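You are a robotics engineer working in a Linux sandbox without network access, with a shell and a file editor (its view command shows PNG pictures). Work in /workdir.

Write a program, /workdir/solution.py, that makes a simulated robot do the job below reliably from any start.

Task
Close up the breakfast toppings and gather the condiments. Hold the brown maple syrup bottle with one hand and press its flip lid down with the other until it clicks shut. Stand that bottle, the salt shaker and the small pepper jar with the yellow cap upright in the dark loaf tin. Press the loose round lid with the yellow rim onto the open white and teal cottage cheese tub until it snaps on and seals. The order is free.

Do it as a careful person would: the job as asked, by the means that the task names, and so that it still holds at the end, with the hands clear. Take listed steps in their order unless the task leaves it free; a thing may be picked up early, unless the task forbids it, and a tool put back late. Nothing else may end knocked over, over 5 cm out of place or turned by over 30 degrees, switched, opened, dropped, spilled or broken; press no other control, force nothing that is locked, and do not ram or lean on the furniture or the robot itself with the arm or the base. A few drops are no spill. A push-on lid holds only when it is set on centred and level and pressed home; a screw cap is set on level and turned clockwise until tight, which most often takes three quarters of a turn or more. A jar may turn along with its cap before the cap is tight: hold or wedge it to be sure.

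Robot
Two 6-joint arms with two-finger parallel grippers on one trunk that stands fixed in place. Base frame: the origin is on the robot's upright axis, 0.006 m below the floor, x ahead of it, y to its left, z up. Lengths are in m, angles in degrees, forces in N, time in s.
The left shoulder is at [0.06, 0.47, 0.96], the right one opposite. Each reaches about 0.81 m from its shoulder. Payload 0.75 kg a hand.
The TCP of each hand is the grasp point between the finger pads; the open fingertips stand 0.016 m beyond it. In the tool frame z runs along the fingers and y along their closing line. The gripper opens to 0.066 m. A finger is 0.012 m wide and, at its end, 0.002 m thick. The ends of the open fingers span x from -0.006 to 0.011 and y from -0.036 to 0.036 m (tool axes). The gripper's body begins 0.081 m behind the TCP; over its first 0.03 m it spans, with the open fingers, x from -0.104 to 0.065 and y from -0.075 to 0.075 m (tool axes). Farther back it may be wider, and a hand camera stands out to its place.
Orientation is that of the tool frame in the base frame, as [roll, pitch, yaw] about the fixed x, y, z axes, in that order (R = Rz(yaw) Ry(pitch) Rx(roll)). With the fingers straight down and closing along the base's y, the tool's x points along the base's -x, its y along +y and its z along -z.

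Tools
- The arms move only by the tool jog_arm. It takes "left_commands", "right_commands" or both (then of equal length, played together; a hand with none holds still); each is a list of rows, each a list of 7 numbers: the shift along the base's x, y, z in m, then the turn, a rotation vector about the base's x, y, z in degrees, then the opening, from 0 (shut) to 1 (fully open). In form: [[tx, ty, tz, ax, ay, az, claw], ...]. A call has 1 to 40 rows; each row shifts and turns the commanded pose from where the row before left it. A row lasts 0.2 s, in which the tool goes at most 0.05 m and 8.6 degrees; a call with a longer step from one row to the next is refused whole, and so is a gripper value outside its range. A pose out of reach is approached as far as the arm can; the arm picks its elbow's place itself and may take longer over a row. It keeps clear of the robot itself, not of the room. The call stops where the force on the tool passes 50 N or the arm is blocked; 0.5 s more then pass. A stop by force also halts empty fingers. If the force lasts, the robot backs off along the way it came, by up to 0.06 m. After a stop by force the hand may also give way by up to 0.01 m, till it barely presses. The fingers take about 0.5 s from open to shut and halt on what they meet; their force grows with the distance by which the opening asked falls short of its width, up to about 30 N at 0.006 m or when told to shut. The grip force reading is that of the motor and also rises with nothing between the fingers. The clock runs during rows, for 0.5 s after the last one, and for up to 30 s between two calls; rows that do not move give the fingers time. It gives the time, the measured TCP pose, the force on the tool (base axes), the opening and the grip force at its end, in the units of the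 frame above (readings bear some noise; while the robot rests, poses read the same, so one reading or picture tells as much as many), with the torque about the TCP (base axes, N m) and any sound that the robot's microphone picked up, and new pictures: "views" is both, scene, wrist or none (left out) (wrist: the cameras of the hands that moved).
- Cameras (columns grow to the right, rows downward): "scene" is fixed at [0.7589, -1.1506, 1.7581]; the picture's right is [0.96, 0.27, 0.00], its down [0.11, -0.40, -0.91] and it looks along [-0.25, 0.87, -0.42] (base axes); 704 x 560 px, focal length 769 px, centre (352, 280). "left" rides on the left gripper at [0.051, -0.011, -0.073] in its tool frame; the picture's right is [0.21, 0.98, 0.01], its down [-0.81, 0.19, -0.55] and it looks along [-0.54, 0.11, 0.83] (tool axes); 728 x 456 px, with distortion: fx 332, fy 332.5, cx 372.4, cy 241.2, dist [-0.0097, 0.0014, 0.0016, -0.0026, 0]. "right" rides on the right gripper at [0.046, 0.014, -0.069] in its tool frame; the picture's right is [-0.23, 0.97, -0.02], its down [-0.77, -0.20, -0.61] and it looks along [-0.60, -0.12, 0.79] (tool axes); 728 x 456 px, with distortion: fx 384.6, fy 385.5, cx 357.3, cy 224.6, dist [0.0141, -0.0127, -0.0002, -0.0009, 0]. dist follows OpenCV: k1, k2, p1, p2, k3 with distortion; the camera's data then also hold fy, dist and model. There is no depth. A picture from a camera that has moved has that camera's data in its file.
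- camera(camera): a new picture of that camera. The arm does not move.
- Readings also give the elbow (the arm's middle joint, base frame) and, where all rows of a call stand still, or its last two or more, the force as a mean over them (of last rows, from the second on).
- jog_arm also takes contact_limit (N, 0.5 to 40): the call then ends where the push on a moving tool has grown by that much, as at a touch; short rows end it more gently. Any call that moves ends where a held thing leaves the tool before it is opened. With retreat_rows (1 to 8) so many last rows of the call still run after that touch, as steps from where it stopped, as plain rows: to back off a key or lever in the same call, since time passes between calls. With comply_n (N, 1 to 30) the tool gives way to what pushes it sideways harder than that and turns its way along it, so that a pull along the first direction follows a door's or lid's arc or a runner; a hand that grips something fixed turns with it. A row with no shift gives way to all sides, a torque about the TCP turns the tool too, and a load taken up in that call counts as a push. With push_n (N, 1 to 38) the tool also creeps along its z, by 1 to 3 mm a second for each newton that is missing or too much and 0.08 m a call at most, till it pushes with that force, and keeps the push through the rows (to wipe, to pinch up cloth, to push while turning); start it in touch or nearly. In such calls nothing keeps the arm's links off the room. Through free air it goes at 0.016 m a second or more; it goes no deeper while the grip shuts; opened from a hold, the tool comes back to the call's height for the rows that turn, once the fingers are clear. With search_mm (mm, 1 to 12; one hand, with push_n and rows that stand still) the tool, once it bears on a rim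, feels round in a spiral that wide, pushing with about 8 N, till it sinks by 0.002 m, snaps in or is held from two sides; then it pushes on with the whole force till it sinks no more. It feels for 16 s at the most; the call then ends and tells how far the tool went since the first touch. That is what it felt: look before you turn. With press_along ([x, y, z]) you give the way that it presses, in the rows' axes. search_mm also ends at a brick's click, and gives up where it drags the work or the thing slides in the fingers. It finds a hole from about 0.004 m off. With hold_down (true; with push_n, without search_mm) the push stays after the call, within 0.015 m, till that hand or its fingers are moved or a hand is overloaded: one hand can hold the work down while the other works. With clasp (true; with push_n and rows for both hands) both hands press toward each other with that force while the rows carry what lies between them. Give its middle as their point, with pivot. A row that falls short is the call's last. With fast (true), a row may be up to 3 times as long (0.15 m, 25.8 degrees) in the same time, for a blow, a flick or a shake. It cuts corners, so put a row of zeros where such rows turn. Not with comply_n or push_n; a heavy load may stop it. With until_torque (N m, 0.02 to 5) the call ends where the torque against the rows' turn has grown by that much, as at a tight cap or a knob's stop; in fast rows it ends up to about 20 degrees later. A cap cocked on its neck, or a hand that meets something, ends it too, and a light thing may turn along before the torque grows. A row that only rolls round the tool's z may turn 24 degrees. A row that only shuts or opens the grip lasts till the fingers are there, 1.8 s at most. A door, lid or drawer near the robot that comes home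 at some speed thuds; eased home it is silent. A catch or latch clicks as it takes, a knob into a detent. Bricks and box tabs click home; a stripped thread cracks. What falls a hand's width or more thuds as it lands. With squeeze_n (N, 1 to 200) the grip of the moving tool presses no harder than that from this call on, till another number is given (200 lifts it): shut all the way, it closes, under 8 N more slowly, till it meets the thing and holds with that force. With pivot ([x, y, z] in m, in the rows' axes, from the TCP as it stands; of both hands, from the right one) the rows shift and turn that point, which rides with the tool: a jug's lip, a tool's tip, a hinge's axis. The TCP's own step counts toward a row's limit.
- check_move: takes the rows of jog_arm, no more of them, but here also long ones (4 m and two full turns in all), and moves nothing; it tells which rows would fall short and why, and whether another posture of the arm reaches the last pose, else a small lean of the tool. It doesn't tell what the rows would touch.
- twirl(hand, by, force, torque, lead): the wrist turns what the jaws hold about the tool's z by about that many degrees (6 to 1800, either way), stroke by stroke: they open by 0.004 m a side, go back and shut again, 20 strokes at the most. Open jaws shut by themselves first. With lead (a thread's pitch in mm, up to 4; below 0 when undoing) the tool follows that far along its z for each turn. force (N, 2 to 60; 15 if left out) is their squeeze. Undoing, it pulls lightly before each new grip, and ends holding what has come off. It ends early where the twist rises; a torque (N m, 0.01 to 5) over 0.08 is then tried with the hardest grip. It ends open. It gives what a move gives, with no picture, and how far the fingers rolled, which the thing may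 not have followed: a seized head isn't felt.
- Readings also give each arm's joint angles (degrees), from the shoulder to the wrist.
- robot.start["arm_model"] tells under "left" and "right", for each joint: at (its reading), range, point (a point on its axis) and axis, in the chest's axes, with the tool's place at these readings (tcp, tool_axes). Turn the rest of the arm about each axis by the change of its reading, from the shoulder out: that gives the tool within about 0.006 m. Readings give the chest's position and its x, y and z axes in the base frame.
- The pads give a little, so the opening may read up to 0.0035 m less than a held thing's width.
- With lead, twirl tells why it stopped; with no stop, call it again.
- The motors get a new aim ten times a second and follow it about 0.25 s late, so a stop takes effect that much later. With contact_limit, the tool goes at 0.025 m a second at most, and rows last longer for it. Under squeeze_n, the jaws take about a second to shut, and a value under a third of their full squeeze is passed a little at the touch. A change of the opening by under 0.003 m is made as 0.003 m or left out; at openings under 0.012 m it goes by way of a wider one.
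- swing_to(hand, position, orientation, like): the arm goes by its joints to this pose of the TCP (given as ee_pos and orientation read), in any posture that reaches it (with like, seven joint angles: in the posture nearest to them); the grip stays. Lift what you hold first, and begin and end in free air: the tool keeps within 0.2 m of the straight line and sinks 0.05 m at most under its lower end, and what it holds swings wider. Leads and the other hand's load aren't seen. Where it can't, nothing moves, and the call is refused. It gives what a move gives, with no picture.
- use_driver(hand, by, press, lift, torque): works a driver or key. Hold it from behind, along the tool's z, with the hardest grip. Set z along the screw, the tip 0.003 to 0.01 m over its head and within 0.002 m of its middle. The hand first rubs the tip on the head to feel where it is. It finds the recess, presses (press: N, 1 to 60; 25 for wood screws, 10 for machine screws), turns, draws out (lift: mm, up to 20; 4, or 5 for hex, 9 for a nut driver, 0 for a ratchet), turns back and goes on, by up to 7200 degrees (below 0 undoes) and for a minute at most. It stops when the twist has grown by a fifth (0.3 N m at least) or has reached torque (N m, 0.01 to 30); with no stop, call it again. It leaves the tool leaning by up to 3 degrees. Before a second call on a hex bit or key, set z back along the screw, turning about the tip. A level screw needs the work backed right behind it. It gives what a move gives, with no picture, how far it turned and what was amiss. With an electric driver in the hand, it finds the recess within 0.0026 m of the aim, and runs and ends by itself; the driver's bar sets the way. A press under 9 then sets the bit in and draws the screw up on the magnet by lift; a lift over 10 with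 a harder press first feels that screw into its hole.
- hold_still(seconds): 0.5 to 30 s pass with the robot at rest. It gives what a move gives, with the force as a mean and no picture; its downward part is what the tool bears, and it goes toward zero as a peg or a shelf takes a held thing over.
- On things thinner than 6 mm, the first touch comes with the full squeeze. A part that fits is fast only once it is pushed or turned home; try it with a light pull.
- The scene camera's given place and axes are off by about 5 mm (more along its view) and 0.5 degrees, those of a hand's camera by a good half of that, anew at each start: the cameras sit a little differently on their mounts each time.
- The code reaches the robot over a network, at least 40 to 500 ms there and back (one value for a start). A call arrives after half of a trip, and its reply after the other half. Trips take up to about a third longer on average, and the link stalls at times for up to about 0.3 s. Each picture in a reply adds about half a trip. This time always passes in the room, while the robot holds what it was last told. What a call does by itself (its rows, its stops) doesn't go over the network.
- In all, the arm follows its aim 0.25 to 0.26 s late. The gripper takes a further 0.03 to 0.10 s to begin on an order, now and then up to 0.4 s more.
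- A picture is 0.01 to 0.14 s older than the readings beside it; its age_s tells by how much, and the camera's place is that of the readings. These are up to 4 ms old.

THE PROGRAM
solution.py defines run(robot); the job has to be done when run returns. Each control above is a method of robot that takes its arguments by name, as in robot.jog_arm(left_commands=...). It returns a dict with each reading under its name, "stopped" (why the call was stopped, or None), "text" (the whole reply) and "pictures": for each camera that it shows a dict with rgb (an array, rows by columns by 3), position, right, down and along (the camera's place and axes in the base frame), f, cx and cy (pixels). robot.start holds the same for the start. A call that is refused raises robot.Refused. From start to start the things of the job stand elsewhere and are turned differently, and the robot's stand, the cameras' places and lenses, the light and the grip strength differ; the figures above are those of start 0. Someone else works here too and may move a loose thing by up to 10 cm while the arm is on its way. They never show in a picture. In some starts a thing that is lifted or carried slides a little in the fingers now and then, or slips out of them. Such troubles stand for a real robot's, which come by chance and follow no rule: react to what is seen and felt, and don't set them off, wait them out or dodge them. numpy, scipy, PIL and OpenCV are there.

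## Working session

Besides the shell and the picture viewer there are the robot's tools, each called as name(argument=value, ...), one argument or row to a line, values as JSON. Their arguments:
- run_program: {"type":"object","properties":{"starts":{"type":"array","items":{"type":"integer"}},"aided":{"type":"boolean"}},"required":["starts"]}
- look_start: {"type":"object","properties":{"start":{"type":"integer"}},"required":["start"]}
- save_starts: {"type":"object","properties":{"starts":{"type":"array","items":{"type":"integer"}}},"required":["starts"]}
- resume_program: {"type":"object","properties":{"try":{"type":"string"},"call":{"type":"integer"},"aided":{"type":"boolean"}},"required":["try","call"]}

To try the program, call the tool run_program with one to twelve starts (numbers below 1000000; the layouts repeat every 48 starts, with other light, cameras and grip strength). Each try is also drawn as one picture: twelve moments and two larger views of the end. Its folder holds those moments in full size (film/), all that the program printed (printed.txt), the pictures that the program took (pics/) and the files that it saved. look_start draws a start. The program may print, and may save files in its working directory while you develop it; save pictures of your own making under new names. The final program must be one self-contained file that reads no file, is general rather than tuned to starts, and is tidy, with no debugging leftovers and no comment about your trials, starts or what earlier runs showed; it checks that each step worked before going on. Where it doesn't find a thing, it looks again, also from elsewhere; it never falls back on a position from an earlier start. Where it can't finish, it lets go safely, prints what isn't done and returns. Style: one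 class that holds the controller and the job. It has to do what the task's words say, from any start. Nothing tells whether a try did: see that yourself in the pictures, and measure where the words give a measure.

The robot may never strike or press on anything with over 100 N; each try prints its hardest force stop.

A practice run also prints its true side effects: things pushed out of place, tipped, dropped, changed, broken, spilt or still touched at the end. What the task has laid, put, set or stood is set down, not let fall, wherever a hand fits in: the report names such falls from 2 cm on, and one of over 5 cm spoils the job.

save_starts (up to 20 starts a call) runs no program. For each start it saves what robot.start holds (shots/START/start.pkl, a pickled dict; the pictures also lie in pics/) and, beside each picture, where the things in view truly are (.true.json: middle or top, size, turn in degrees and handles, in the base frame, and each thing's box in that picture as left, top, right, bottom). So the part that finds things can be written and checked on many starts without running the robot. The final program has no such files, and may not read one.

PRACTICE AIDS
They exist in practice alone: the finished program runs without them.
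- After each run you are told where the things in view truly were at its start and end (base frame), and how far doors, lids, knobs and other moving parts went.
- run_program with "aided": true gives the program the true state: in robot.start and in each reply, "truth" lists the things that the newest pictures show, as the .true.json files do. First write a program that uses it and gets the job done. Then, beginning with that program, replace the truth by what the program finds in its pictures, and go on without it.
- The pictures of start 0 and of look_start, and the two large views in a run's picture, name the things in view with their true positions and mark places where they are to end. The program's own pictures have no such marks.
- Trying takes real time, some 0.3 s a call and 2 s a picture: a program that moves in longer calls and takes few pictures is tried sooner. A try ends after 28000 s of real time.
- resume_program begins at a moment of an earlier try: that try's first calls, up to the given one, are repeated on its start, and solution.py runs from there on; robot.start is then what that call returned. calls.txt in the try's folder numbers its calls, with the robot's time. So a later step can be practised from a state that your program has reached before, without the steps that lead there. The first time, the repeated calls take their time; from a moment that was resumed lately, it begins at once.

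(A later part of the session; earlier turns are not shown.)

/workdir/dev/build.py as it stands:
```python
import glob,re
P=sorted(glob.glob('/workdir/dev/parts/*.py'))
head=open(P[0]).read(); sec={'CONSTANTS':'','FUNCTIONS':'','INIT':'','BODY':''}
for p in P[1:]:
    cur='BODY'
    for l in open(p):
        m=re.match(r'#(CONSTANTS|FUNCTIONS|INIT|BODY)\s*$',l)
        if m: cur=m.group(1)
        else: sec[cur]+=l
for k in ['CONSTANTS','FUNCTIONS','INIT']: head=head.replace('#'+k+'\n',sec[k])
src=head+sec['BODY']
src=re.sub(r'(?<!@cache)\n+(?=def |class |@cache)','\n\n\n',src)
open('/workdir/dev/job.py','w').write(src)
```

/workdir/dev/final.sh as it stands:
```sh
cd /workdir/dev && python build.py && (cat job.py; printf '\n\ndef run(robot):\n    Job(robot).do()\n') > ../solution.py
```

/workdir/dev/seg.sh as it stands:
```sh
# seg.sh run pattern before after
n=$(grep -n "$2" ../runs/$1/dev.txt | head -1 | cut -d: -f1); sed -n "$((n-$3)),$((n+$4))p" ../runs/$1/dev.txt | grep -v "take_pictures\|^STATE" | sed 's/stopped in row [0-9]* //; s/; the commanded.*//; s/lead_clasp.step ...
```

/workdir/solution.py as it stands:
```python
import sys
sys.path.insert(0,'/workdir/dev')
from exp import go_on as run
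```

```bash
cd /workdir/dev && sh final.sh && tail -5 ../solution.py && wc ../solution.py && sh seg.sh 084_start1129 "TROUBLE" 26 3 170
```

```text
        print("Not done: " + "; ".join(TASKS[name] for name in undone) if undone else "All done.")


def run(robot):
    Job(robot).do()
  2106  13412 113115 ../solution.py
  #181 382.4 step_clasp l2 [0.1557, -0.0913, 0.8778] F[-2.6, -15.9, -7.2] w0.0183 1.9 r2 [0.2141, -0.1669, 0.8804] F[14.0, 6.3, -1.6] w0.0522 1.6  
      TRUE tublid [0.187, -0.127, 0.862] by [-7.  5.  0.] tilt 4 yaw -140.0 
CLASPED z 0.861 true [ 3.  4. -3.] tilt 4 w 0.0183 1.9
  #182 383.4 step_clasp l2 [0.1473, -0.0887, 0.8809] F[-2.7, -15.2, -6.5] w0.0181 2.9 r2 [0.2064, -0.163, 0.8795] F[-0.2, -13.2, 1.7] w0.0522 1.1  
      TRUE tublid [0.179, -0.124, 0.863] by [-8.  3.  1.] tilt 2 yaw -139.0 
CLASPED z 0.861 true [ 3.  3. -2.] tilt 2 w 0.0181 2.9
  #183 384.4 step_clasp l2 [0.1389, -0.0849, 0.8797] F[-2.1, -14.3, -6.1] w0.0181 2.6 r2 [0.1982, -0.1587, 0.8806] F[9.3, -1.6, -7.0] w0.0522 1.9  
      TRUE tublid [0.17, -0.12, 0.863] by [-9.  4.  0.] tilt 3 yaw -139.0 
CLASPED z 0.861 true [ 2.  4. -2.] tilt 3 w 0.0181 2.6
  #184 385.5 step_clasp l2 [0.1314, -0.0817, 0.8786] F[-3.0, -14.4, -7.3] w0.0183 3.3 r2 [0.192, -0.1541, 0.8802] F[0.1, -10.0, 3.2] w0.0522 2.1  
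      TRUE tublid [0.164, -0.116, 0.862] by [-6.  4. -1.] tilt 4 yaw -138.0 
CLASPED z 0.861 true [ 4.  4. -3.] tilt 4 w 0.0183 3.3
  #185 386.5 step_clasp l2 [0.1308, -0.081, 0.8767] F[-4.2, -6.1, 1.4] w0.018 1.9 r2 [0.1903, -0.1548, 0.8758] F[6.4, -0.9, 7.1] w0.0524 1.4  
      TRUE tublid [0.162, -0.117, 0.859] by [-2. -1. -3.] tilt 2 yaw -139.0 
CLASPED z 0.857 true [ 1.  3. -3.] tilt 2 w 0.018 1.9
  #186 387.5 step_clasp l2 [0.1306, -0.0821, 0.8778] F[-4.2, 17.4, 1.4] w0.0181 1.8 r2 [0.1906, -0.1553, 0.8711] F[4.6, -2.2, 6.8] w0.0522 2.0  
      TRUE tublid [0.162, -0.117, 0.857] by [ 0.  0. -2.] tilt 2 yaw -138.0 
CLASPED z 0.853 true [ 1.  3. -1.] tilt 2 w 0.0181 1.8
  #187 388.5 step_clasp l2 [0.1316, -0.082, 0.8712] F[-4.8, 1.6, 5.4] w0.018 1.7 r2 [0.1921, -0.1556, 0.8679] F[2.9, -0.6, 7.1] w0.0522 1.1  
      TRUE tublid [0.163, -0.117, 0.852] by [ 1.  0. -5.] tilt 1 yaw -138.0 
CLASPED z 0.849 true [ 2.  3. -2.] tilt 1 w 0.018 1.7
  #188 389.5 step_clasp l2 [0.1319, -0.0806, 0.8625] F[-4.1, 0.5, 5.6] w0.018 1.6 r2 [0.1928, -0.1544, 0.8643] F[4.3, -0.8, 7.5] w0.0522 1.4  
      TRUE tublid [0.164, -0.116, 0.846] by [ 1.  1. -6.] tilt 4 yaw -138.0 
CLASPED z 0.845 true [ 3.  4. -4.] tilt 4 w 0.018 1.6
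  #189 391.0 step_clasp l2 [0.1311, -0.0813, 0.8576] F[-2.8, 22.0, 4.0] w0.0147 2.9 r2 [0.1926, -0.1562, 0.8593] F[6.3, -1.8, 6.6] w0.0522 0.9  
      TRUE tublid [0.164, -0.118, 0.842] by [ 0. -2. -4.] tilt 3 yaw -139.0 
TROUBLE RuntimeError('the lid slipped out of the clasp')
STEP lead_clasp ['right']
  #190 392.0 step_clasp l2 [0.1307, -0.0809, 0.8581] F[-5.5, -12.6, -7.6] w0.0144 2.4 r2 [0.1912, -0.1563, 0.8648] F[5.9, 1.4, -8.4] w0.0522 0.6  
      TRUE tublid [0.163, -0.118, 0.845] by [-1.  0.  3.] tilt 6 yaw -139.0 
```

run_program(
  starts=[1136,1137,1138,1139,1140,1141,1142,1143,1144,1145,1146,1147],
)

```text
start 1136: the program ran to its end; ended at 662 s after 316 calls; force stops 0; side effects: none; picture: runs/085_start1136/film.png
truly, at the start (base frame, m): maple flavor bottle middle [0.304, 0.038, 0.866], turned 175.0 degrees; maple flavor bottle flip lid middle [0.301, 0.007, 0.956], turned to 128.4 degrees (shut 0.0, open 150.0); loaf tin top [0.603, 0.092, 0.793], turned 52.0 degrees; spice jar middle [0.353, 0.266, 0.836], turned 74.0 degrees; salt shaker middle [0.394, -0.068, 0.831], turned -99.0 degrees; dairy tub middle [0.442, -0.19, 0.84], turned -103.0 degrees; lid middle [0.353, 0.266, 0.877], turned 74.0 degrees; lid middle [0.333, -0.236, 0.794], turned -116.0 degrees; loaf tin middle [0.603, 0.092, 0.822], turned 52.0 degrees; rolling pin middle [0.429, 0.476, 0.814], turned -49.0 degrees; cereal bowl middle [0.62, -0.34, 0.821], turned -98.0 degrees
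truly, at the end (base frame, m): maple flavor bottle middle [0.565, 0.044, 0.87], turned -69.0 degrees; maple flavor bottle flip lid middle [0.565, 0.044, 0.951], turned to -0.0 degrees (shut 0.0, open 150.0); loaf tin top [0.603, 0.092, 0.793], turned 52.0 degrees; spice jar middle [0.601, 0.087, 0.839], turned 5.0 degrees; salt shaker middle [0.647, 0.135, 0.835], turned 12.0 degrees; dairy tub middle [0.444, -0.201, 0.84], turned -99.0 degrees; flour ramekin middle [0.288, -0.571, 0.811], turned -144.0 degrees; rolling pin middle [0.429, 0.476, 0.814], turned -49.0 degrees
truly, parts that move: maple flavor bottle flip lid turns from 0 (shut) to 150 (open) degrees: 128.4 at the start, -0 to 128.5 on the way, -0 at the end; island middle drawer slides from 0 (shut) to 369 (open) mm: 0 at the start, 0 to 0 on the way, 0 at the end
All done.

start 1137: the program ran to its end; ended at 720 s after 283 calls; force stops 0; side effects: none; picture: runs/085_start1137/film.png
truly, at the start (base frame, m): maple flavor bottle middle [0.335, 0.624, 0.995], turned -179.0 degrees; maple flavor bottle flip lid middle [0.336, 0.586, 1.095], turned to 139.8 degrees (shut 0.0, open 150.0); spice jar middle [0.464, 0.426, 0.96], turned 91.0 degrees; salt shaker middle [0.388, 0.842, 0.951], turned -125.0 degrees; dairy tub middle [0.649, 0.363, 0.965], turned -177.0 degrees; lid middle [0.464, 0.426, 1.008], turned 91.0 degrees; lid middle [0.344, 0.292, 0.913], turned -37.0 degrees; pastry blender middle [0.45, -0.271, 0.922], turned -88.0 degrees; kitchen scale tare button middle [0.612, -0.319, 0.928], slid to -0.0 (shut 0.0, open 0.002); flour ramekin middle [0.354, -0.111, 0.932], turned -76.0 degrees
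truly, at the end (base frame, m): maple flavor bottle middle [0.53, 0.584, 1.0], turned -27.0 degrees; maple flavor bottle flip lid middle [0.53, 0.584, 1.092], turned to -0.0 degrees (shut 0.0, open 150.0); spice jar middle [0.532, 0.644, 0.965], turned -176.0 degrees; salt shaker middle [0.539, 0.716, 0.955], turned -73.0 degrees; dairy tub middle [0.649, 0.363, 0.965], turned -177.0 degrees; lid middle [0.532, 0.644, 1.012], turned -176.0 degrees; pastry blender middle [0.45, -0.271, 0.922], turned -88.0 degrees; loaf tin middle [0.53, 0.644, 0.945], turned 93.0 degrees; lid middle [0.649, 0.363, 1.022], turned -9.0 degrees
truly, parts that move: maple flavor bottle flip lid turns from 0 (shut) to 150 (open) degrees: 139.8 at the start, -0 to 139.8 on the way, -0 at the end; kitchen scale tare button slides from 0 (shut) to 2 (open) mm: -0 at the start, -0 to -0 on the way, -0 at the end; island right drawer slides from 0 (shut) to 423 (open) mm: 0 at the start, 0 to 0 on the way, 0 at the end; island middle drawer slides from 0 (shut) to 423 (open) mm: 0 at the start, 0 to 0 on the way, 0 at the end
Trouble: the bottle is not where it was
All done.

start 1138: the program ran to its end; ended at 492 s after 215 calls; force stops 0; side effects: none; picture: runs/085_start1138/film.png
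truly, at the start (base frame, m): maple flavor bottle middle [0.344, -0.014, 1.0], turned 84.0 degrees; maple flavor bottle flip lid middle [0.311, -0.01, 1.106], turned to 116.2 degrees (shut 0.0, open 150.0); spice jar middle [0.346, -0.192, 0.964], turned -74.0 degrees; salt shaker middle [0.457, 0.164, 0.958], turned -43.0 degrees; dairy tub middle [0.576, -0.314, 0.969], turned 169.0 degrees; flour ramekin middle [0.338, -0.604, 0.935], turned -129.0 degrees; lid middle [0.366, -0.321, 0.916], turned -117.0 degrees; rolling pin middle [0.492, 0.582, 0.942], turned -97.0 degrees; lid middle [0.346, -0.192, 1.012], turned -74.0 degrees; cereal bowl middle [0.641, -0.5, 0.945], turned -63.0 degrees; teaspoon middle [0.529, -0.707, 0.919], turned -9.0 degrees
truly, at the end (base frame, m): maple flavor bottle middle [0.577, 0.004, 1.004], turned 112.0 degrees; maple flavor bottle flip lid middle [0.578, 0.004, 1.097], turned to -0.0 degrees (shut 0.0, open 150.0); spice jar middle [0.617, -0.057, 0.968], turned -21.0 degrees; salt shaker middle [0.525, 0.049, 0.962], turned 7.0 degrees; dairy tub middle [0.576, -0.314, 0.969], turned 169.0 degrees; flour ramekin middle [0.338, -0.604, 0.935], turned -129.0 degrees; rolling pin middle [0.492, 0.582, 0.942], turned -97.0 degrees; lid middle [0.576, -0.314, 1.026], turned -137.0 degrees
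truly, parts that move: maple flavor bottle flip lid turns from 0 (shut) to 150 (open) degrees: 116.2 at the start, -0 to 116.2 on the way, -0 at the end; kitchen scale tare button slides from 0 (shut) to 2 (open) mm: -0 at the start, -0 to -0 on the way, -0 at the end; island middle drawer slides from 0 (shut) to 426 (open) mm: 0 at the start, 0 to 0 on the way, 0 at the end
All done.

start 1139: the program ran to its end; ended at 576 s after 245 calls; force stops 0; side effects: none; picture: runs/085_start1139/film.png
truly, at the start (base frame, m): maple flavor bottle middle [0.405, -0.082, 0.893], turned 157.0 degrees; maple flavor bottle flip lid middle [0.392, -0.114, 0.98], turned to 144.2 degrees (shut 0.0, open 150.0); loaf tin top [0.566, 0.016, 0.819], turned 141.0 degrees; spice jar middle [0.388, -0.008, 0.862], turned -11.0 degrees; salt shaker middle [0.398, 0.138, 0.854], turned 121.0 degrees; dairy tub middle [0.533, -0.173, 0.866], turned 106.0 degrees; lid middle [0.388, -0.008, 0.904], turned -11.0 degrees; lid middle [0.422, -0.215, 0.819], turned -49.0 degrees; loaf tin middle [0.566, 0.016, 0.848], turned 141.0 degrees
truly, at the end (base frame, m): maple flavor bottle middle [0.561, 0.022, 0.897], turned -119.0 degrees; maple flavor bottle flip lid middle [0.561, 0.022, 0.979], turned to -0.0 degrees (shut 0.0, open 150.0); loaf tin top [0.564, 0.019, 0.819], turned 141.0 degrees; spice jar middle [0.515, 0.054, 0.866], turned 44.0 degrees; salt shaker middle [0.596, -0.006, 0.858], turned -161.0 degrees; dairy tub middle [0.526, -0.169, 0.866], turned 105.0 degrees; flour ramekin middle [0.416, -0.523, 0.836], turned -139.0 degrees
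truly, parts that move: maple flavor bottle flip lid turns from 0 (shut) to 150 (open) degrees: 144.2 at the start, -0 to 144.3 on the way, -0 at the end; island middle drawer slides from 0 (shut) to 376 (open) mm: 0 at the start, 0 to 0 on the way, 0 at the end; island right drawer slides from 0 (shut) to 376 (open) mm: 0 at the start, 0 to 0 on the way, 0 at the end
All done.

start 1140: the program ran to its end; ended at 677 s after 273 calls; force stops 0; side effects: none; picture: runs/085_start1140/film.png
truly, at the start (base frame, m): maple flavor bottle middle [0.446, -0.495, 1.02], turned -148.0 degrees; maple flavor bottle flip lid middle [0.466, -0.528, 1.12], turned to 143.3 degrees (shut 0.0, open 150.0); spice jar middle [0.503, -0.376, 0.985], turned 69.0 degrees; salt shaker middle [0.298, -0.669, 0.976], turned 13.0 degrees; dairy tub middle [0.335, -0.827, 0.99], turned -28.0 degrees; lid middle [0.503, -0.376, 1.033], turned 69.0 degrees; loaf tin middle [0.615, -0.591, 0.969], turned 39.0 degrees; lid middle [0.183, -0.793, 0.936], turned -135.0 degrees
truly, at the end (base frame, m): maple flavor bottle middle [0.563, -0.628, 1.025], turned -78.0 degrees; maple flavor bottle flip lid middle [0.562, -0.628, 1.119], turned to -0.0 degrees (shut 0.0, open 150.0); spice jar middle [0.616, -0.592, 0.989], turned 108.0 degrees; salt shaker middle [0.671, -0.545, 0.98], turned 73.0 degrees; dairy tub middle [0.331, -0.827, 0.99], turned -27.0 degrees; lid middle [0.331, -0.827, 1.047], turned -94.0 degrees; lid middle [0.616, -0.592, 1.037], turned 108.0 degrees
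truly, parts that move: maple flavor bottle flip lid turns from 0 (shut) to 150 (open) degrees: 143.3 at the start, -0 to 143.4 on the way, -0 at the end; island middle drawer slides from 0 (shut) to 429 (open) mm: 0 at the start, 0 to 0 on the way, 0 at the end; island right drawer slides from 0 (shut) to 429 (open) mm: 0 at the start, 0 to 0 on the way, 0 at the end
All done.

start 1141: the program ran to its end; ended at 678 s after 288 calls; force stops 0; side effects: none; picture: runs/085_start1141/film.png
truly, at the start (base frame, m): maple flavor bottle middle [0.275, 0.08, 0.877], turned 61.0 degrees; maple flavor bottle flip lid middle [0.246, 0.096, 0.965], turned to 138.4 degrees (shut 0.0, open 150.0); loaf tin top [0.48, 0.173, 0.805], turned -34.0 degrees; spice jar middle [0.275, 0.188, 0.847], turned 66.0 degrees; salt shaker middle [0.401, -0.095, 0.842], turned -59.0 degrees; dairy tub middle [0.557, -0.174, 0.851], turned 5.0 degrees; lid middle [0.275, 0.188, 0.888], turned 66.0 degrees; lid middle [0.318, -0.211, 0.805], turned -97.0 degrees; loaf tin middle [0.48, 0.173, 0.833], turned -34.0 degrees
truly, at the end (base frame, m): maple flavor bottle middle [0.436, 0.203, 0.881], turned 25.0 degrees; maple flavor bottle flip lid middle [0.436, 0.202, 0.962], turned to -0.0 degrees (shut 0.0, open 150.0); spice jar middle [0.481, 0.172, 0.851], turned -78.0 degrees; salt shaker middle [0.533, 0.138, 0.846], turned -92.0 degrees; dairy tub middle [0.557, -0.174, 0.851], turned 4.0 degrees; flour ramekin middle [0.391, -0.592, 0.822], turned -129.0 degrees
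truly, parts that move: maple flavor bottle flip lid turns from 0 (shut) to 150 (open) degrees: 138.4 at the start, -0 to 138.4 on the way, -0 at the end; island middle drawer slides from 0 (shut) to 369 (open) mm: 0 at the start, 0 to 0 on the way, 0 at the end; island right drawer slides from 0 (shut) to 369 (open) mm: 0 at the start, 0 to 0 on the way, 0 at the end
All done.

start 1142: the program ran to its end; ended at 813 s after 334 calls; force stops 0; side effects: none; picture: runs/085_start1142/film.png
truly, at the start (base frame, m): maple flavor bottle middle [0.311, 0.31, 0.905], turned 102.0 degrees; maple flavor bottle flip lid middle [0.278, 0.303, 0.996], turned to 137.3 degrees (shut 0.0, open 150.0); loaf tin top [0.567, 0.202, 0.829], turned -124.0 degrees; spice jar middle [0.311, 0.105, 0.873], turned 76.0 degrees; salt shaker middle [0.357, -0.092, 0.87], turned 59.0 degrees; dairy tub middle [0.506, -0.114, 0.878], turned 47.0 degrees; lid middle [0.311, 0.105, 0.916], turned 76.0 degrees; flour ramekin middle [0.386, -0.494, 0.848], turned -131.0 degrees; lid middle [0.363, -0.245, 0.83], turned -120.0 degrees; pastry blender middle [0.477, -0.694, 0.839], turned -87.0 degrees; loaf tin middle [0.567, 0.202, 0.859], turned -124.0 degrees
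truly, at the end (base frame, m): maple flavor bottle middle [0.531, 0.156, 0.909], turned 115.0 degrees; maple flavor bottle flip lid middle [0.531, 0.157, 0.993], turned to -0.0 degrees (shut 0.0, open 150.0); loaf tin top [0.567, 0.202, 0.829], turned -124.0 degrees; spice jar middle [0.57, 0.201, 0.877], turned 67.0 degrees; salt shaker middle [0.606, 0.252, 0.874], turned 95.0 degrees; dairy tub middle [0.507, -0.113, 0.878], turned 47.0 degrees; flour ramekin middle [0.386, -0.494, 0.848], turned -131.0 degrees
truly, parts that move: maple flavor bottle flip lid turns from 0 (shut) to 150 (open) degrees: 137.3 at the start, -0 to 150 on the way, -0 at the end; island middle drawer slides from 0 (shut) to 383 (open) mm: 0 at the start, 0 to 0 on the way, 0 at the end; island left drawer slides from 0 (shut) to 383 (open) mm: 0 at the start, 0 to 0 on the way, 0 at the end; island right drawer slides from 0 (shut) to 383 (open) mm: 0 at the start, 0 to 0 on the way, 0 at the end
Trouble: a move fell short: stopped in row 23 (left hand): the held thing left the tool; the commanded pose is now the measured one
Trouble: a move fell short: stopped in row 4 (left hand): the held thing left the tool; the commanded pose is now the measured one
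All done.

start 1143: the program ran to its end; ended at 580 s after 260 calls; force stops 0; side effects: none; picture: runs/085_start1143/film.png
truly, at the start (base frame, m): maple flavor bottle middle [0.47, 0.502, 1.011], turned 87.0 degrees; maple flavor bottle flip lid middle [0.44, 0.504, 1.121], turned to 104.8 degrees (shut 0.0, open 150.0); loaf tin top [0.705, 0.653, 0.926], turned -165.0 degrees; spice jar middle [0.405, 0.733, 0.976], turned 170.0 degrees; salt shaker middle [0.452, 0.368, 0.969], turned -39.0 degrees; dairy tub middle [0.604, 0.361, 0.981], turned -141.0 degrees; lid middle [0.405, 0.733, 1.023], turned 170.0 degrees; pastry blender middle [0.552, -0.376, 0.937], turned -88.0 degrees; lid middle [0.445, 0.189, 0.927], turned -111.0 degrees; flour ramekin middle [0.485, -0.2, 0.947], turned -40.0 degrees
truly, at the end (base frame, m): maple flavor bottle middle [0.642, 0.639, 1.016], turned 74.0 degrees; maple flavor bottle flip lid middle [0.643, 0.639, 1.11], turned to -0.0 degrees (shut 0.0, open 150.0); spice jar middle [0.709, 0.656, 0.98], turned -154.0 degrees; salt shaker middle [0.777, 0.673, 0.974], turned -64.0 degrees; dairy tub middle [0.604, 0.361, 0.981], turned -141.0 degrees; pastry blender middle [0.552, -0.376, 0.937], turned -88.0 degrees; lid middle [0.604, 0.361, 1.038], turned -82.0 degrees; flour ramekin middle [0.485, -0.2, 0.947], turned -40.0 degrees
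truly, parts that move: maple flavor bottle flip lid turns from 0 (shut) to 150 (open) degrees: 104.8 at the start, -0 to 104.9 on the way, -0 at the end; kitchen scale tare button slides from 0 (shut) to 2 (open) mm: -0 at the start, -0 to -0 on the way, -0 at the end; island middle drawer slides from 0 (shut) to 430 (open) mm: 0 at the start, 0 to 0 on the way, 0 at the end; island right drawer slides from 0 (shut) to 430 (open) mm: 0 at the start, 0 to 0 on the way, 0 at the end
All done.

start 1144: the program ran to its end; ended at 737 s after 340 calls; force stops 0; side effects: none; picture: runs/085_start1144/film.png
truly, at the start (base frame, m): maple flavor bottle middle [0.374, -0.044, 0.877], turned -84.0 degrees; maple flavor bottle flip lid middle [0.402, -0.041, 0.971], turned to 113.6 degrees (shut 0.0, open 150.0); loaf tin top [0.535, -0.035, 0.803], turned 87.0 degrees; spice jar middle [0.316, -0.127, 0.846], turned 17.0 degrees; salt shaker middle [0.412, 0.092, 0.839], turned 102.0 degrees; dairy tub middle [0.57, -0.324, 0.85], turned 47.0 degrees; lid middle [0.316, -0.127, 0.887], turned 17.0 degrees; loaf tin middle [0.535, -0.035, 0.832], turned 87.0 degrees; lid middle [0.356, -0.424, 0.804], turned -105.0 degrees
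truly, at the end (base frame, m): maple flavor bottle middle [0.532, -0.098, 0.881], turned 8.0 degrees; maple flavor bottle flip lid middle [0.532, -0.099, 0.962], turned to -0.0 degrees (shut 0.0, open 150.0); loaf tin top [0.535, -0.035, 0.803], turned 87.0 degrees; spice jar middle [0.535, -0.048, 0.85], turned 83.0 degrees; salt shaker middle [0.543, 0.015, 0.843], turned 168.0 degrees; dairy tub middle [0.566, -0.321, 0.85], turned 46.0 degrees; rolling pin middle [0.443, 0.437, 0.825], turned -96.0 degrees
truly, parts that move: maple flavor bottle flip lid turns from 0 (shut) to 150 (open) degrees: 113.6 at the start, -0 to 113.7 on the way, -0 at the end; island middle drawer slides from 0 (shut) to 373 (open) mm: 0 at the start, 0 to 0 on the way, 0 at the end; island left drawer slides from 0 (shut) to 373 (open) mm: 0 at the start, 0 to 0 on the way, 0 at the end; island right drawer slides from 0 (shut) to 373 (open) mm: 0 at the start, 0 to 0 on the way, 0 at the end
All done.

start 1145: the program ran to its end; ended at 576 s after 242 calls; force stops 0; side effects: none; picture: runs/085_start1145/film.png
truly, at the start (base frame, m): maple flavor bottle middle [0.298, 0.105, 0.971], turned 29.0 degrees; maple flavor bottle flip lid middle [0.279, 0.138, 1.066], turned to 147.4 degrees (shut 0.0, open 150.0); spice jar middle [0.302, -0.047, 0.937], turned -178.0 degrees; salt shaker middle [0.374, 0.224, 0.933], turned -22.0 degrees; dairy tub middle [0.584, -0.18, 0.942], turned 132.0 degrees; flour ramekin middle [0.327, -0.499, 0.909], turned -95.0 degrees; rolling pin middle [0.373, 0.623, 0.916], turned -104.0 degrees; teaspoon middle [0.524, -0.539, 0.893], turned 8.0 degrees; pastry blender middle [0.378, -0.759, 0.9], turned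 -93.0 degrees; lid middle [0.34, -0.187, 0.891], turned -121.0 degrees; cereal bowl middle [0.616, -0.397, 0.919], turned -117.0 degrees; biscuit ring middle [0.676, 0.449, 0.93], turned -105.0 degrees
truly, at the end (base frame, m): maple flavor bottle middle [0.526, 0.093, 0.975], turned 86.0 degrees; maple flavor bottle flip lid middle [0.527, 0.093, 1.066], turned to -0.0 degrees (shut 0.0, open 150.0); spice jar middle [0.579, 0.116, 0.941], turned 168.0 degrees; salt shaker middle [0.642, 0.144, 0.937], turned 24.0 degrees; dairy tub middle [0.579, -0.177, 0.942], turned 130.0 degrees; flour ramekin middle [0.327, -0.499, 0.909], turned -95.0 degrees; rolling pin middle [0.373, 0.623, 0.916], turned -104.0 degrees; teaspoon middle [0.524, -0.539, 0.893], turned 8.0 degrees; pastry blender middle [0.378, -0.759, 0.9], turned -93.0 degrees
truly, parts that move: maple flavor bottle flip lid turns from 0 (shut) to 150 (open) degrees: 147.4 at the start, -0 to 147.4 on the way, -0 at the end; kitchen scale tare button slides from 0 (shut) to 2 (open) mm: -0 at the start, -0 to -0 on the way, -0 at the end; island middle drawer slides from 0 (shut) to 412 (open) mm: 0 at the start, 0 to 0 on the way, 0 at the end
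All done.

start 1146: the program ran to its end; ended at 636 s after 261 calls; force stops 0; side effects: none; picture: runs/085_start1146/film.png
truly, at the start (base frame, m): maple flavor bottle middle [0.318, 0.135, 0.981], turned 68.0 degrees; maple flavor bottle flip lid middle [0.284, 0.149, 1.079], turned to 137.2 degrees (shut 0.0, open 150.0); loaf tin top [0.567, 0.034, 0.9], turned -69.0 degrees; spice jar middle [0.344, -0.001, 0.947], turned -167.0 degrees; salt shaker middle [0.454, 0.267, 0.94], turned -103.0 degrees; dairy tub middle [0.435, -0.229, 0.952], turned -94.0 degrees; flour ramekin middle [0.348, -0.58, 0.919], turned -69.0 degrees; lid middle [0.323, -0.298, 0.901], turned -100.0 degrees; rolling pin middle [0.396, 0.66, 0.924], turned -72.0 degrees; teaspoon middle [0.568, -0.61, 0.903], turned -43.0 degrees; pastry blender middle [0.45, -0.784, 0.909], turned -90.0 degrees; biscuit ring middle [0.668, 0.434, 0.936], turned -42.0 degrees; cereal bowl middle [0.625, -0.288, 0.928], turned -145.0 degrees
truly, at the end (base frame, m): maple flavor bottle middle [0.545, 0.098, 0.985], turned -153.0 degrees; maple flavor bottle flip lid middle [0.544, 0.098, 1.076], turned to -0.0 degrees (shut 0.0, open 150.0); spice jar middle [0.563, 0.047, 0.951], turned 124.0 degrees; salt shaker middle [0.585, -0.013, 0.944], turned -92.0 degrees; dairy tub middle [0.432, -0.228, 0.952], turned -95.0 degrees; flour ramekin middle [0.348, -0.58, 0.919], turned -69.0 degrees; lid middle [0.432, -0.228, 1.007], turned -127.0 degrees; rolling pin middle [0.396, 0.66, 0.924], turned -72.0 degrees
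truly, parts that move: maple flavor bottle flip lid turns from 0 (shut) to 150 (open) degrees: 137.2 at the start, -0 to 137.3 on the way, -0 at the end; island middle drawer slides from 0 (shut) to 412 (open) mm: 0 at the start, 0 to 0 on the way, 0 at the end; island right drawer slides from 0 (shut) to 412 (open) mm: 0 at the start, 0 to 0 on the way, 0 at the end
All done.

start 1147: the program ran to its end; ended at 630 s after 282 calls; force stops 0; side effects: none; picture: runs/085_start1147/film.png
truly, at the start (base frame, m): maple flavor bottle middle [0.332, 0.03, 0.886], turned -10.0 degrees; maple flavor bottle flip lid middle [0.338, 0.064, 0.974], turned to 144.2 degrees (shut 0.0, open 150.0); loaf tin top [0.54, 0.084, 0.811], turned 168.0 degrees; spice jar middle [0.439, -0.045, 0.855], turned -6.0 degrees; salt shaker middle [0.364, 0.273, 0.852], turned 86.0 degrees; dairy tub middle [0.506, -0.195, 0.859], turned -169.0 degrees; lid middle [0.439, -0.045, 0.897], turned -6.0 degrees; lid middle [0.384, -0.242, 0.812], turned -91.0 degrees; loaf tin middle [0.54, 0.084, 0.841], turned 168.0 degrees
truly, at the end (base frame, m): maple flavor bottle middle [0.493, 0.095, 0.89], turned 48.0 degrees; maple flavor bottle flip lid middle [0.493, 0.095, 0.973], turned to -0.0 degrees (shut 0.0, open 150.0); spice jar middle [0.539, 0.085, 0.859], turned 2.0 degrees; salt shaker middle [0.601, 0.07, 0.855], turned 33.0 degrees; dairy tub middle [0.507, -0.196, 0.859], turned -169.0 degrees; flour ramekin middle [0.372, -0.49, 0.829], turned -42.0 degrees; rolling pin middle [0.356, 0.618, 0.834], turned -93.0 degrees
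truly, parts that move: maple flavor bottle flip lid turns from 0 (shut) to 150 (open) degrees: 144.2 at the start, -0 to 144.2 on the way, -0 at the end; island left drawer slides from 0 (shut) to 378 (open) mm: 0 at the start, 0 to 0 on the way, 0 at the end; island middle drawer slides from 0 (shut) to 378 (open) mm: 0 at the start, 0 to 0 on the way, 0 at the end
All done.
```

```bash
cd /workdir; ls runs | grep '^085'; ls runs/085_start1142 runs/085_start1142/film; ls runs/085_start1142/pics | tail -8; cat runs/085_start1142/printed.txt | tail -60; wc -l solution.py
```

```text
085_start1136
085_start1137
085_start1138
085_start1139
085_start1140
085_start1141
085_start1142
085_start1143
085_start1144
085_start1145
085_start1146
085_start1147
runs/085_start1142:
calls.txt
film
film.png
pics
printed.txt
solution.py

runs/085_start1142/film:
00_0s.png
01_39s.png
02_101s.png
03_149s.png
04_205s.png
05_284s.png
06_389s.png
07_512s.png
08_600s.png
09_669s.png
10_730s.png
11_813s.png
352_left.json
352_left.png
352_scene.json
352_scene.png
355_left.json
355_left.png
358_left.json
358_left.png
Trouble: a move fell short: stopped in row 23 (left hand): the held thing left the tool; the commanded pose is now the measured one
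Trouble: a move fell short: stopped in row 4 (left hand): the held thing left the tool; the commanded pose is now the measured one
All done.
2106 solution.py
```

View /workdir/runs/085_start1142/film.png

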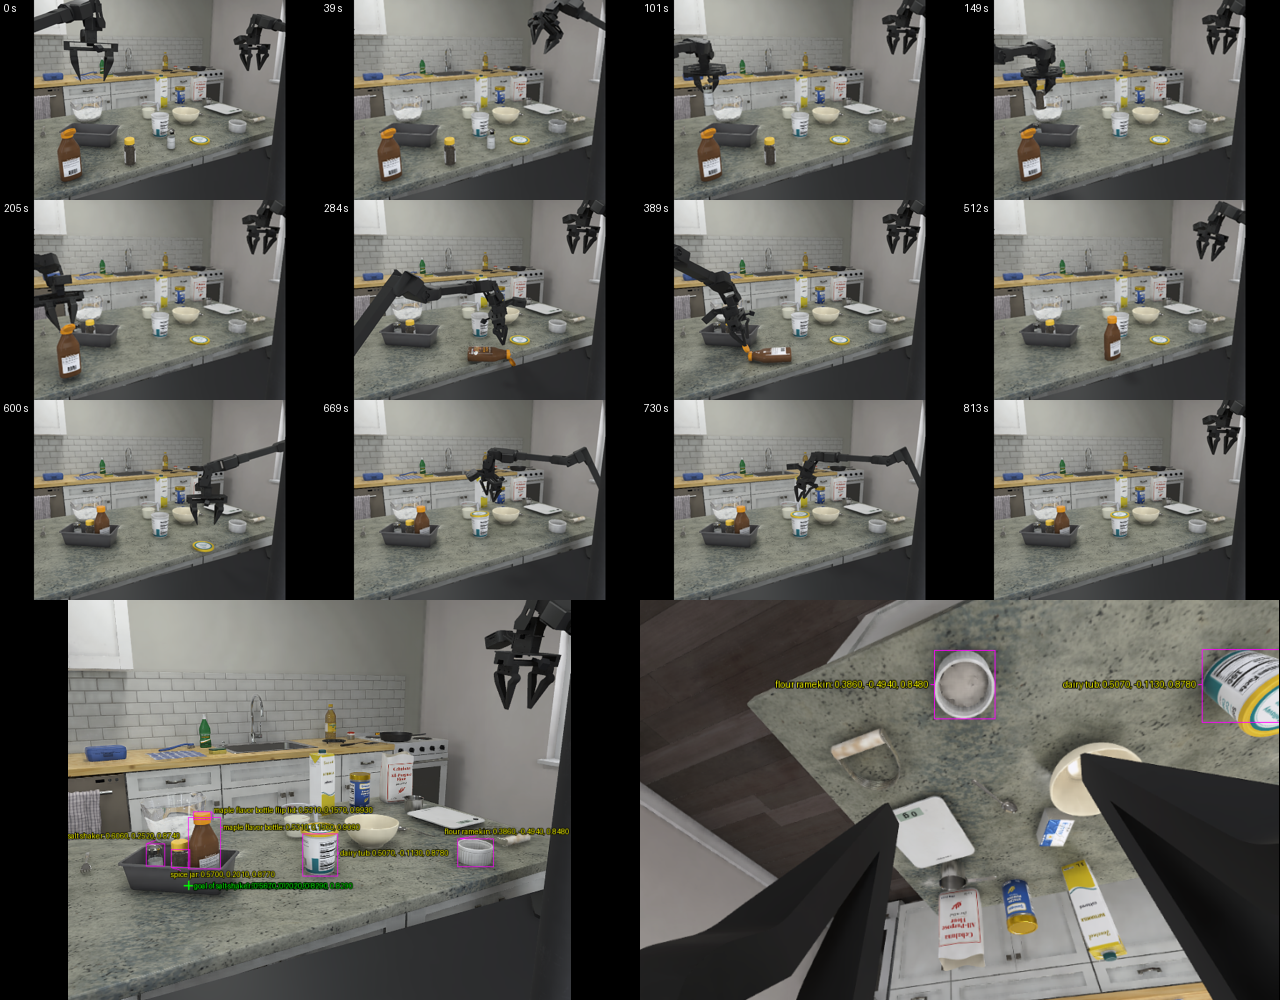

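```bash
cd /workdir; for s in 1136 1137 1138 1139 1140 1141 1142 1143 1144 1145 1146 1147; do echo "== $s"; cat runs/085_start$s/printed.txt; grep -n -i -E "snap|click|thud|sound" runs/085_start$s/calls.txt | cut -c1-260 | head -12; ls runs/085_start$s/pics | grep png | tail -6 | tr '\n' ' '; echo; done; cmp solution.py runs/085_start1136/solution.py && echo same; tail -5 runs/085_start1136/calls.txt | cut -c1-300
```

```text
== 1136
All done.
330_right.png 333_right.png 338_left.png 338_scene.png 341_left.png 344_left.png 
== 1137
Trouble: the bottle is not where it was
All done.
298_left.png 301_left.png 304_left.png 304_scene.png 307_left.png 310_left.png 
== 1138
All done.
228_right.png 231_right.png 234_right.png 234_scene.png 237_right.png 240_right.png 
== 1139
All done.
258_right.png 261_right.png 267_left.png 267_scene.png 270_left.png 273_left.png 
== 1140
All done.
283_right.png 286_right.png 289_right.png 289_scene.png 292_right.png 295_right.png 
== 1141
All done.
303_right.png 306_right.png 311_left.png 311_scene.png 314_left.png 317_left.png 
== 1142
Trouble: a move fell short: stopped in row 23 (left hand): the held thing left the tool; the commanded pose is now the measured one
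Trouble: a move fell short: stopped in row 4 (left hand): the held thing left the tool; the commanded pose is now the measured one
All done.
344_right.png 347_right.png 352_left.png 352_scene.png 355_left.png 358_left.png 
== 1143
All done.
271_left.png 274_left.png 277_left.png 277_scene.png 280_left.png 283_left.png 
== 1144
All done.
357_right.png 360_right.png 363_right.png 363_scene.png 366_right.png 369_right.png 
== 1145
All done.
257_right.png 260_right.png 265_left.png 265_scene.png 268_left.png 271_left.png 
== 1146
All done.
273_right.png 276_right.png 281_left.png 281_scene.png 284_left.png 287_left.png 
== 1147
All done.
299_right.png 302_right.png 307_left.png 307_scene.png 310_left.png 313_left.png 
same
312 653.5 s jog_arm
313 655.1 s jog_arm
314 655.9 s jog_arm
315 660.8 s jog_arm
316 662.4 s jog_arm
```

```bash
cd /workdir; sed -n 1,140p solution.py; grep -n "^class \|^def \|    def " solution.py | wc -l; grep -n "^class \|^def " solution.py
```

```text
"""Shut the syrup bottle and the cheese tub, and gather the condiments in the loaf tin.

The hand cameras first survey the counter. Its speckled top ties all pictures together, which
gives the counter's height and the errors of the joints and cameras. Things are found by fitting
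their outlines to the pictures, and every move is planned against what has been found.
"""
from contextlib import contextmanager
from functools import cache, partial
from itertools import combinations, permutations, product
from types import SimpleNamespace

import cv2
import numpy as np
from scipy import ndimage
from scipy.spatial.distance import cdist
from scipy.spatial.transform import Rotation

HANDS = ("left", "right")
OTHER = {"left": "right", "right": "left"}
SIDE = {"left": 1.0, "right": -1.0}
UP = np.array([0.0, 0.0, 1.0])
DEG = np.pi / 180

# The arms. Joints run from the waist to the wrist's roll.
SHOULDER = {hand: (np.array([0.06, 0.47 * SIDE[hand], 0.96]), np.eye(3)) for hand in HANDS}
UPPER_ARM, FOREARM, HAND, ELBOW_SET = 0.30585, 0.3, 0.1997, 11.23 * DEG
JOINT_LOW = np.array([-150, -95, 22, -168, -99, -168]) * DEG
JOINT_HIGH = np.array([150, 65, 165, 168, 121, 168]) * DEG
JOINT_PLAY = np.array([0, 0.85, 0.36, 0, 0, 0]) * DEG
JOINT_SAG = np.array([0, -0.9, -0.3, 0, 0, 0]) * DEG
STRETCHED = 44 * DEG
OPENING, FINGERTIP = 0.066, 0.016

# Unknowns of the calibration with their expected sizes. Each arm has six joint offsets, the sag
# of three joints, the shift and tilt of its foot, and the shift and turn of its camera. The scene
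# camera's shift and turn and the counter's height follow.
ARM_SPREAD = np.r_[np.array([1, 0.7, 1, 3, 3, 3, 0.3, 0.3, 0.2]) * DEG, [0.003] * 3, [0.3 * DEG] * 2,
                   [0.0025] * 3, [0.2 * DEG] * 3]
SPREAD = np.r_[ARM_SPREAD, ARM_SPREAD, [0.007] * 3, [0.5 * DEG] * 3, 0.1]
UNKNOWNS = {"left": slice(0, 20), "right": slice(20, 40), "scene": slice(40, 46)}
USUAL_COUNTER = 0.86

# The hand as balls (x, y, z, radius) in the tool frame. A finger is given by cross-sections: z, its
# span in x and its span in y from the pad outwards.
FINGER = np.array([
    (x, (inner + outer) / 2, z, (outer - inner) / 2 + 0.0008)
    for z, low, high, inner, outer in (
        (0.014, -0.004, 0.008, 0.0, 0.003), (0.008, -0.007, 0.010, 0.001, 0.006),
        (0.0, -0.011, 0.012, 0.002, 0.009), (-0.012, -0.017, 0.015, 0.003, 0.014),
        (-0.027, -0.025, 0.019, 0.004, 0.021), (-0.045, -0.034, 0.023, 0.004, 0.027),
        (-0.064, -0.030, 0.018, 0.003, 0.024))
    for x in np.linspace(low + (outer - inner) / 2, high - (outer - inner) / 2, 3)])
PALM = np.array(
    [(x, y, -0.086, 0.017) for x in (-0.021, 0.008) for y in np.linspace(-0.064, 0.064, 6)]
    + [(x, y, z, 0.018) for x, z in ((-0.092, -0.111), (-0.066, -0.121)) for y in (-0.012, 0.012)]
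    + [(-0.006, 0.0, z, 0.037) for z in (-0.122, -0.16, -0.2)])
HAND_BALLS = 2 * len(FINGER) + 1 + len(PALM)

# Survey poses of the left hand: bearing and distance from its shoulder, then turn, lean and roll.
SURVEY = ((-60, 0.3, 0, 30, -100), (-45, 0.3, -60, 30, -100), (-30, 0.2, 0, 30, -100),
          (-10, 0.4, 55, 42, -50), (-15, 0.3, 0, 15, 50), (-50, 0.52, 0, 42, 155), (0, 0.2, 0, 30, 100),
          (45, 0.3, 0, 45, 150), (60, 0.4, 0, 30, 100), (45, 0.2, 0, 15, 50))
SURVEY_HEIGHT = 1.25

# The map of the counter: its corners and the size of a cell. Things that are no part of the job
# are taken to be at most as high as CLUTTER_HEIGHT.
MAP_LOW, MAP_HIGH, CELL, CLUTTER_HEIGHT = np.array([-0.05, -1.15]), np.array([0.9, 1.15]), 0.0025, 0.09

# Colours as ranges of log brightness, log red/green and log green/blue, relative to the counter.
COLOURS = {None: ((0, 0, 0), (0, 0, 0)), "white": ((0.0, -0.18, -0.16), (2, 0.06, 0.02)),
           "pale": ((-0.45, -0.15, -0.15), (0.35, 0.08, 0.05)), "grey": ((-2, -0.15, -0.15), (0.05, 0.1, 0.1)),
           "dark": ((-1.1, -0.08, -0.16), (-0.27, 0.08, 0.03)),
           "yellow": ((-0.5, -0.02, 0.25), (2, 0.25, 3)), "orange": ((-0.6, 0.2, 0.35), (2, 0.6, 3)),
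           "brown": ((-1.0, 0.08, 0.03), (0, 0.5, 1))}

# Shapes as rings from the foot up: height, half length and half width in mm, squareness, whether the
# ring shows as an edge, and the colour from there to the next ring.
SHAPES = {
    "tin": ((2, 117, 52, 20, True, "dark"), (70, 130, 66, 20, False, None), (74, 134.7, 70, 16, True, None),
            (75.5, 126, 61.5, 24, True, "dark")),
    "bottle": ((2, 37, 23.5, 2.6, True, None), (45, 37.5, 23.5, 2.6, False, "brown"),
               (108, 38.8, 24.2, 2.6, False, "brown"), (157, 18.5, 18.5, 2, False, None),
               (164, 20, 20, 2, True, "orange"), (178, 20, 20, 2, True, "orange")),
    "tub": ((1, 38.5, 38.5, 2, True, None), (15, 40, 40, 2, False, "white"), (118, 48.3, 48.3, 2, True, "white")),
    "lid": ((1, 52.2, 52.2, 2, True, "yellow"), (9, 52, 52, 2, True, "yellow"), (8.2, 41.5, 41.5, 2, True, None),
            (8.2, 36.5, 36.5, 2, True, "white")),
    "upturned lid": ((1, 52, 52, 2, True, "yellow"), (10, 52.2, 52.2, 2, True, None), (9.9, 50, 50, 2, False, None),
                     (2, 48, 48, 2, False, "yellow")),
    "jar": ((4, 22, 22, 2, True, None), (78, 22.8, 22.8, 2, False, None), (92, 21, 21, 2, True, "yellow"),
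            (110.5, 20.3, 20.3, 2, True, "yellow")),
    "salt": ((3, 18, 18, 2, True, "pale"), (57, 17.5, 17.5, 2, True, "grey"), (74, 17.5, 17.5, 2, True, "grey"),
             (85, 17.8, 17.8, 2, True, None), (92, 9, 9, 2, False, None)),
    "flap": ((-4, 20, 20, 2, True, "orange"), (4, 20, 20, 2, True, "orange"))}
SHAPES["shut bottle"] = (*SHAPES["bottle"][:-1], (186.5, 20, 20, 2, True, "orange"))

# Half length, half width and height of the things, which grow with the workplace: these are their
# sizes on a counter of the height FULL_SCALE.
SIZES = {"tin": (0.1347, 0.07, 0.0755), "bottle": (0.0388, 0.0248, 0.1793), "tub": (0.0483, 0.0483, 0.1178),
         "lid": (0.0528, 0.0528, 0.0103), "jar": (0.0232, 0.0232, 0.1115), "salt": (0.0227, 0.0227, 0.0948)}
FULL_SCALE, TIN_FLOOR = 0.928, 0.005
HINGE = np.array([0, 0.0199, 0.1803])

# The top of the trunk's platform, its front and its half width.
PLATFORM_TOP, PLATFORM_FRONT, PLATFORM_SIDE = 0.833, 0.18, 0.6

# The tilts at which things that have fallen come to rest: lying, or leaning on something.
FALLEN = {"salt": (93, 60, 30), "jar": (90, 60, 30), "bottle": (90, 65, 45, 25)}

# Where things are gripped: the height, the width there, the leans of the tool, and the sides from which
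# it may come. On the bottle's cap the fingers keep clear of the flip lid's hinge and thumb tab.
GRIPS = {"jar": ((0.072, 0.046, range(0, 76, 15), range(0, 360, 20)),),
         "salt": ((0.068, 0.037, range(0, 76, 15), range(0, 360, 20)),),
         "bottle": ((0.1, 0.0495, range(50, 81, 10), (0, 180)),
                    (0.169, 0.04, range(0, 76, 15), (*range(54, 127, 18), *range(225, 316, 18))))}
PAD = 0.009

# The way of the fingertips that swings the flip lid over, behind and above its hinge, and the distances
# from the hinge at which they then press.
SWEEP = ((0.058, 0.045), (0.058, -0.004), (0.036, 0.002), (0.018, 0.018), (0.0, 0.028), (-0.016, 0.026),
         (-0.026, 0.02), (-0.032, 0.016))
LEVERS = (0.029, 0.035, 0.04)

# The lid is too wide for the fingers. It is brought to stand out over an edge, and is pinched there with
# the lower finger BITE deep under it.
OVERHANG, BITE = {"counter": 0.024, "platform": 0.027}, 0.018

# The fingers' opening for shoving the lid, in lid radii: narrow enough for it not to wedge between them.
FORK = 1.12

# The opening towards which a finger presses against the clasped lid.
CLASP = 0.016

TASKS = {"salt": "stand the salt shaker in the tin", "jar": "stand the pepper jar in the tin",
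         "bottle": "shut the syrup bottle and stand it in the tin", "lid": "seal the tub with its lid"}


def require(condition, trouble):
    if not condition:
        raise RuntimeError(trouble)

191
137:def require(condition, trouble):
142:def first(option):
146:def unit(vector):
151:def wrap(angle):
155:def heading(angle):
160:def bearing(vector):
164:def rot_y(angle):
169:def rot_z(angle):
174:def rotation(vector):
178:def turn_between(start, end):
182:def righting(axis):
187:def tool_axes(yaw, lean, roll=0.0):
192:def elbow(shoulder, q):
196:def forward(shoulder, q):
203:def jacobian(shoulder, q):
210:def inverse(shoulder, position, axes, bend=1):
227:def project(view, points):
240:def rays(view, pixels):
247:def on_level(origin, directions, height):
252:def level_grid(low, high, step, height):
258:def sample(image, pixels):
263:def blur(image, width):
267:def on_map(layer, points):
273:def mesh(thing):
279:def shape_mesh(name):
296:def outline(thing, eye):
312:def edge_layers(image):
320:def flap_pose(bottle, angle):
326:def changed(record, **changes):
330:def fit_of(thing):
334:def in_base(thing, points):
339:def middle(thing):
343:def tub_top(tub):
347:def lid_seat(tub):
351:def tilt(thing):
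355:def moved(thing, shift=0.0, turn=np.eye(3), pivot=None):
361:def outside(*distances):
367:def distance_to(thing, points):
380:def distance_to_flap(bottle, points):
386:def distance_to_platform(points):
391:def skin(thing):
396:def carried(thing, pose):
401:def in_tool(thing, pose):
405:def nearer_hand(point):
409:def strain(path):
415:def squeeze(gap, scale=0.008):
420:def grip_pose(thing, grip, back=0.0, rise=0.0):
427:def stand_off(thing, grip):
433:def pair_cost(pick, place):
439:def by_hinge(bottle, behind, above):
443:def sweep_poses(bottle, stance):
448:def pressing_pose(bottle, stance, lever):
454:def lid_radius(lid):
458:def fork_reach(lid, roll):
463:def shifted(steps, shift):
467:def shoving_steps(contact, back, way, axes, opening):
474:def sliding_steps(lid, back, way, lean, roll):
479:def clasping_steps(lid, fork, yaw):
488:def lower_tip_step(tip, axes, opening):
493:def tilt_step(lid, far_edge, yaw, lean, roll, angle, slack):
502:def pinch_steps(lid, yaw, lean, roll):
512:def laying_steps(lid, tub, yaw, roll, width):
530:class Job:
2105:def run(robot):
```

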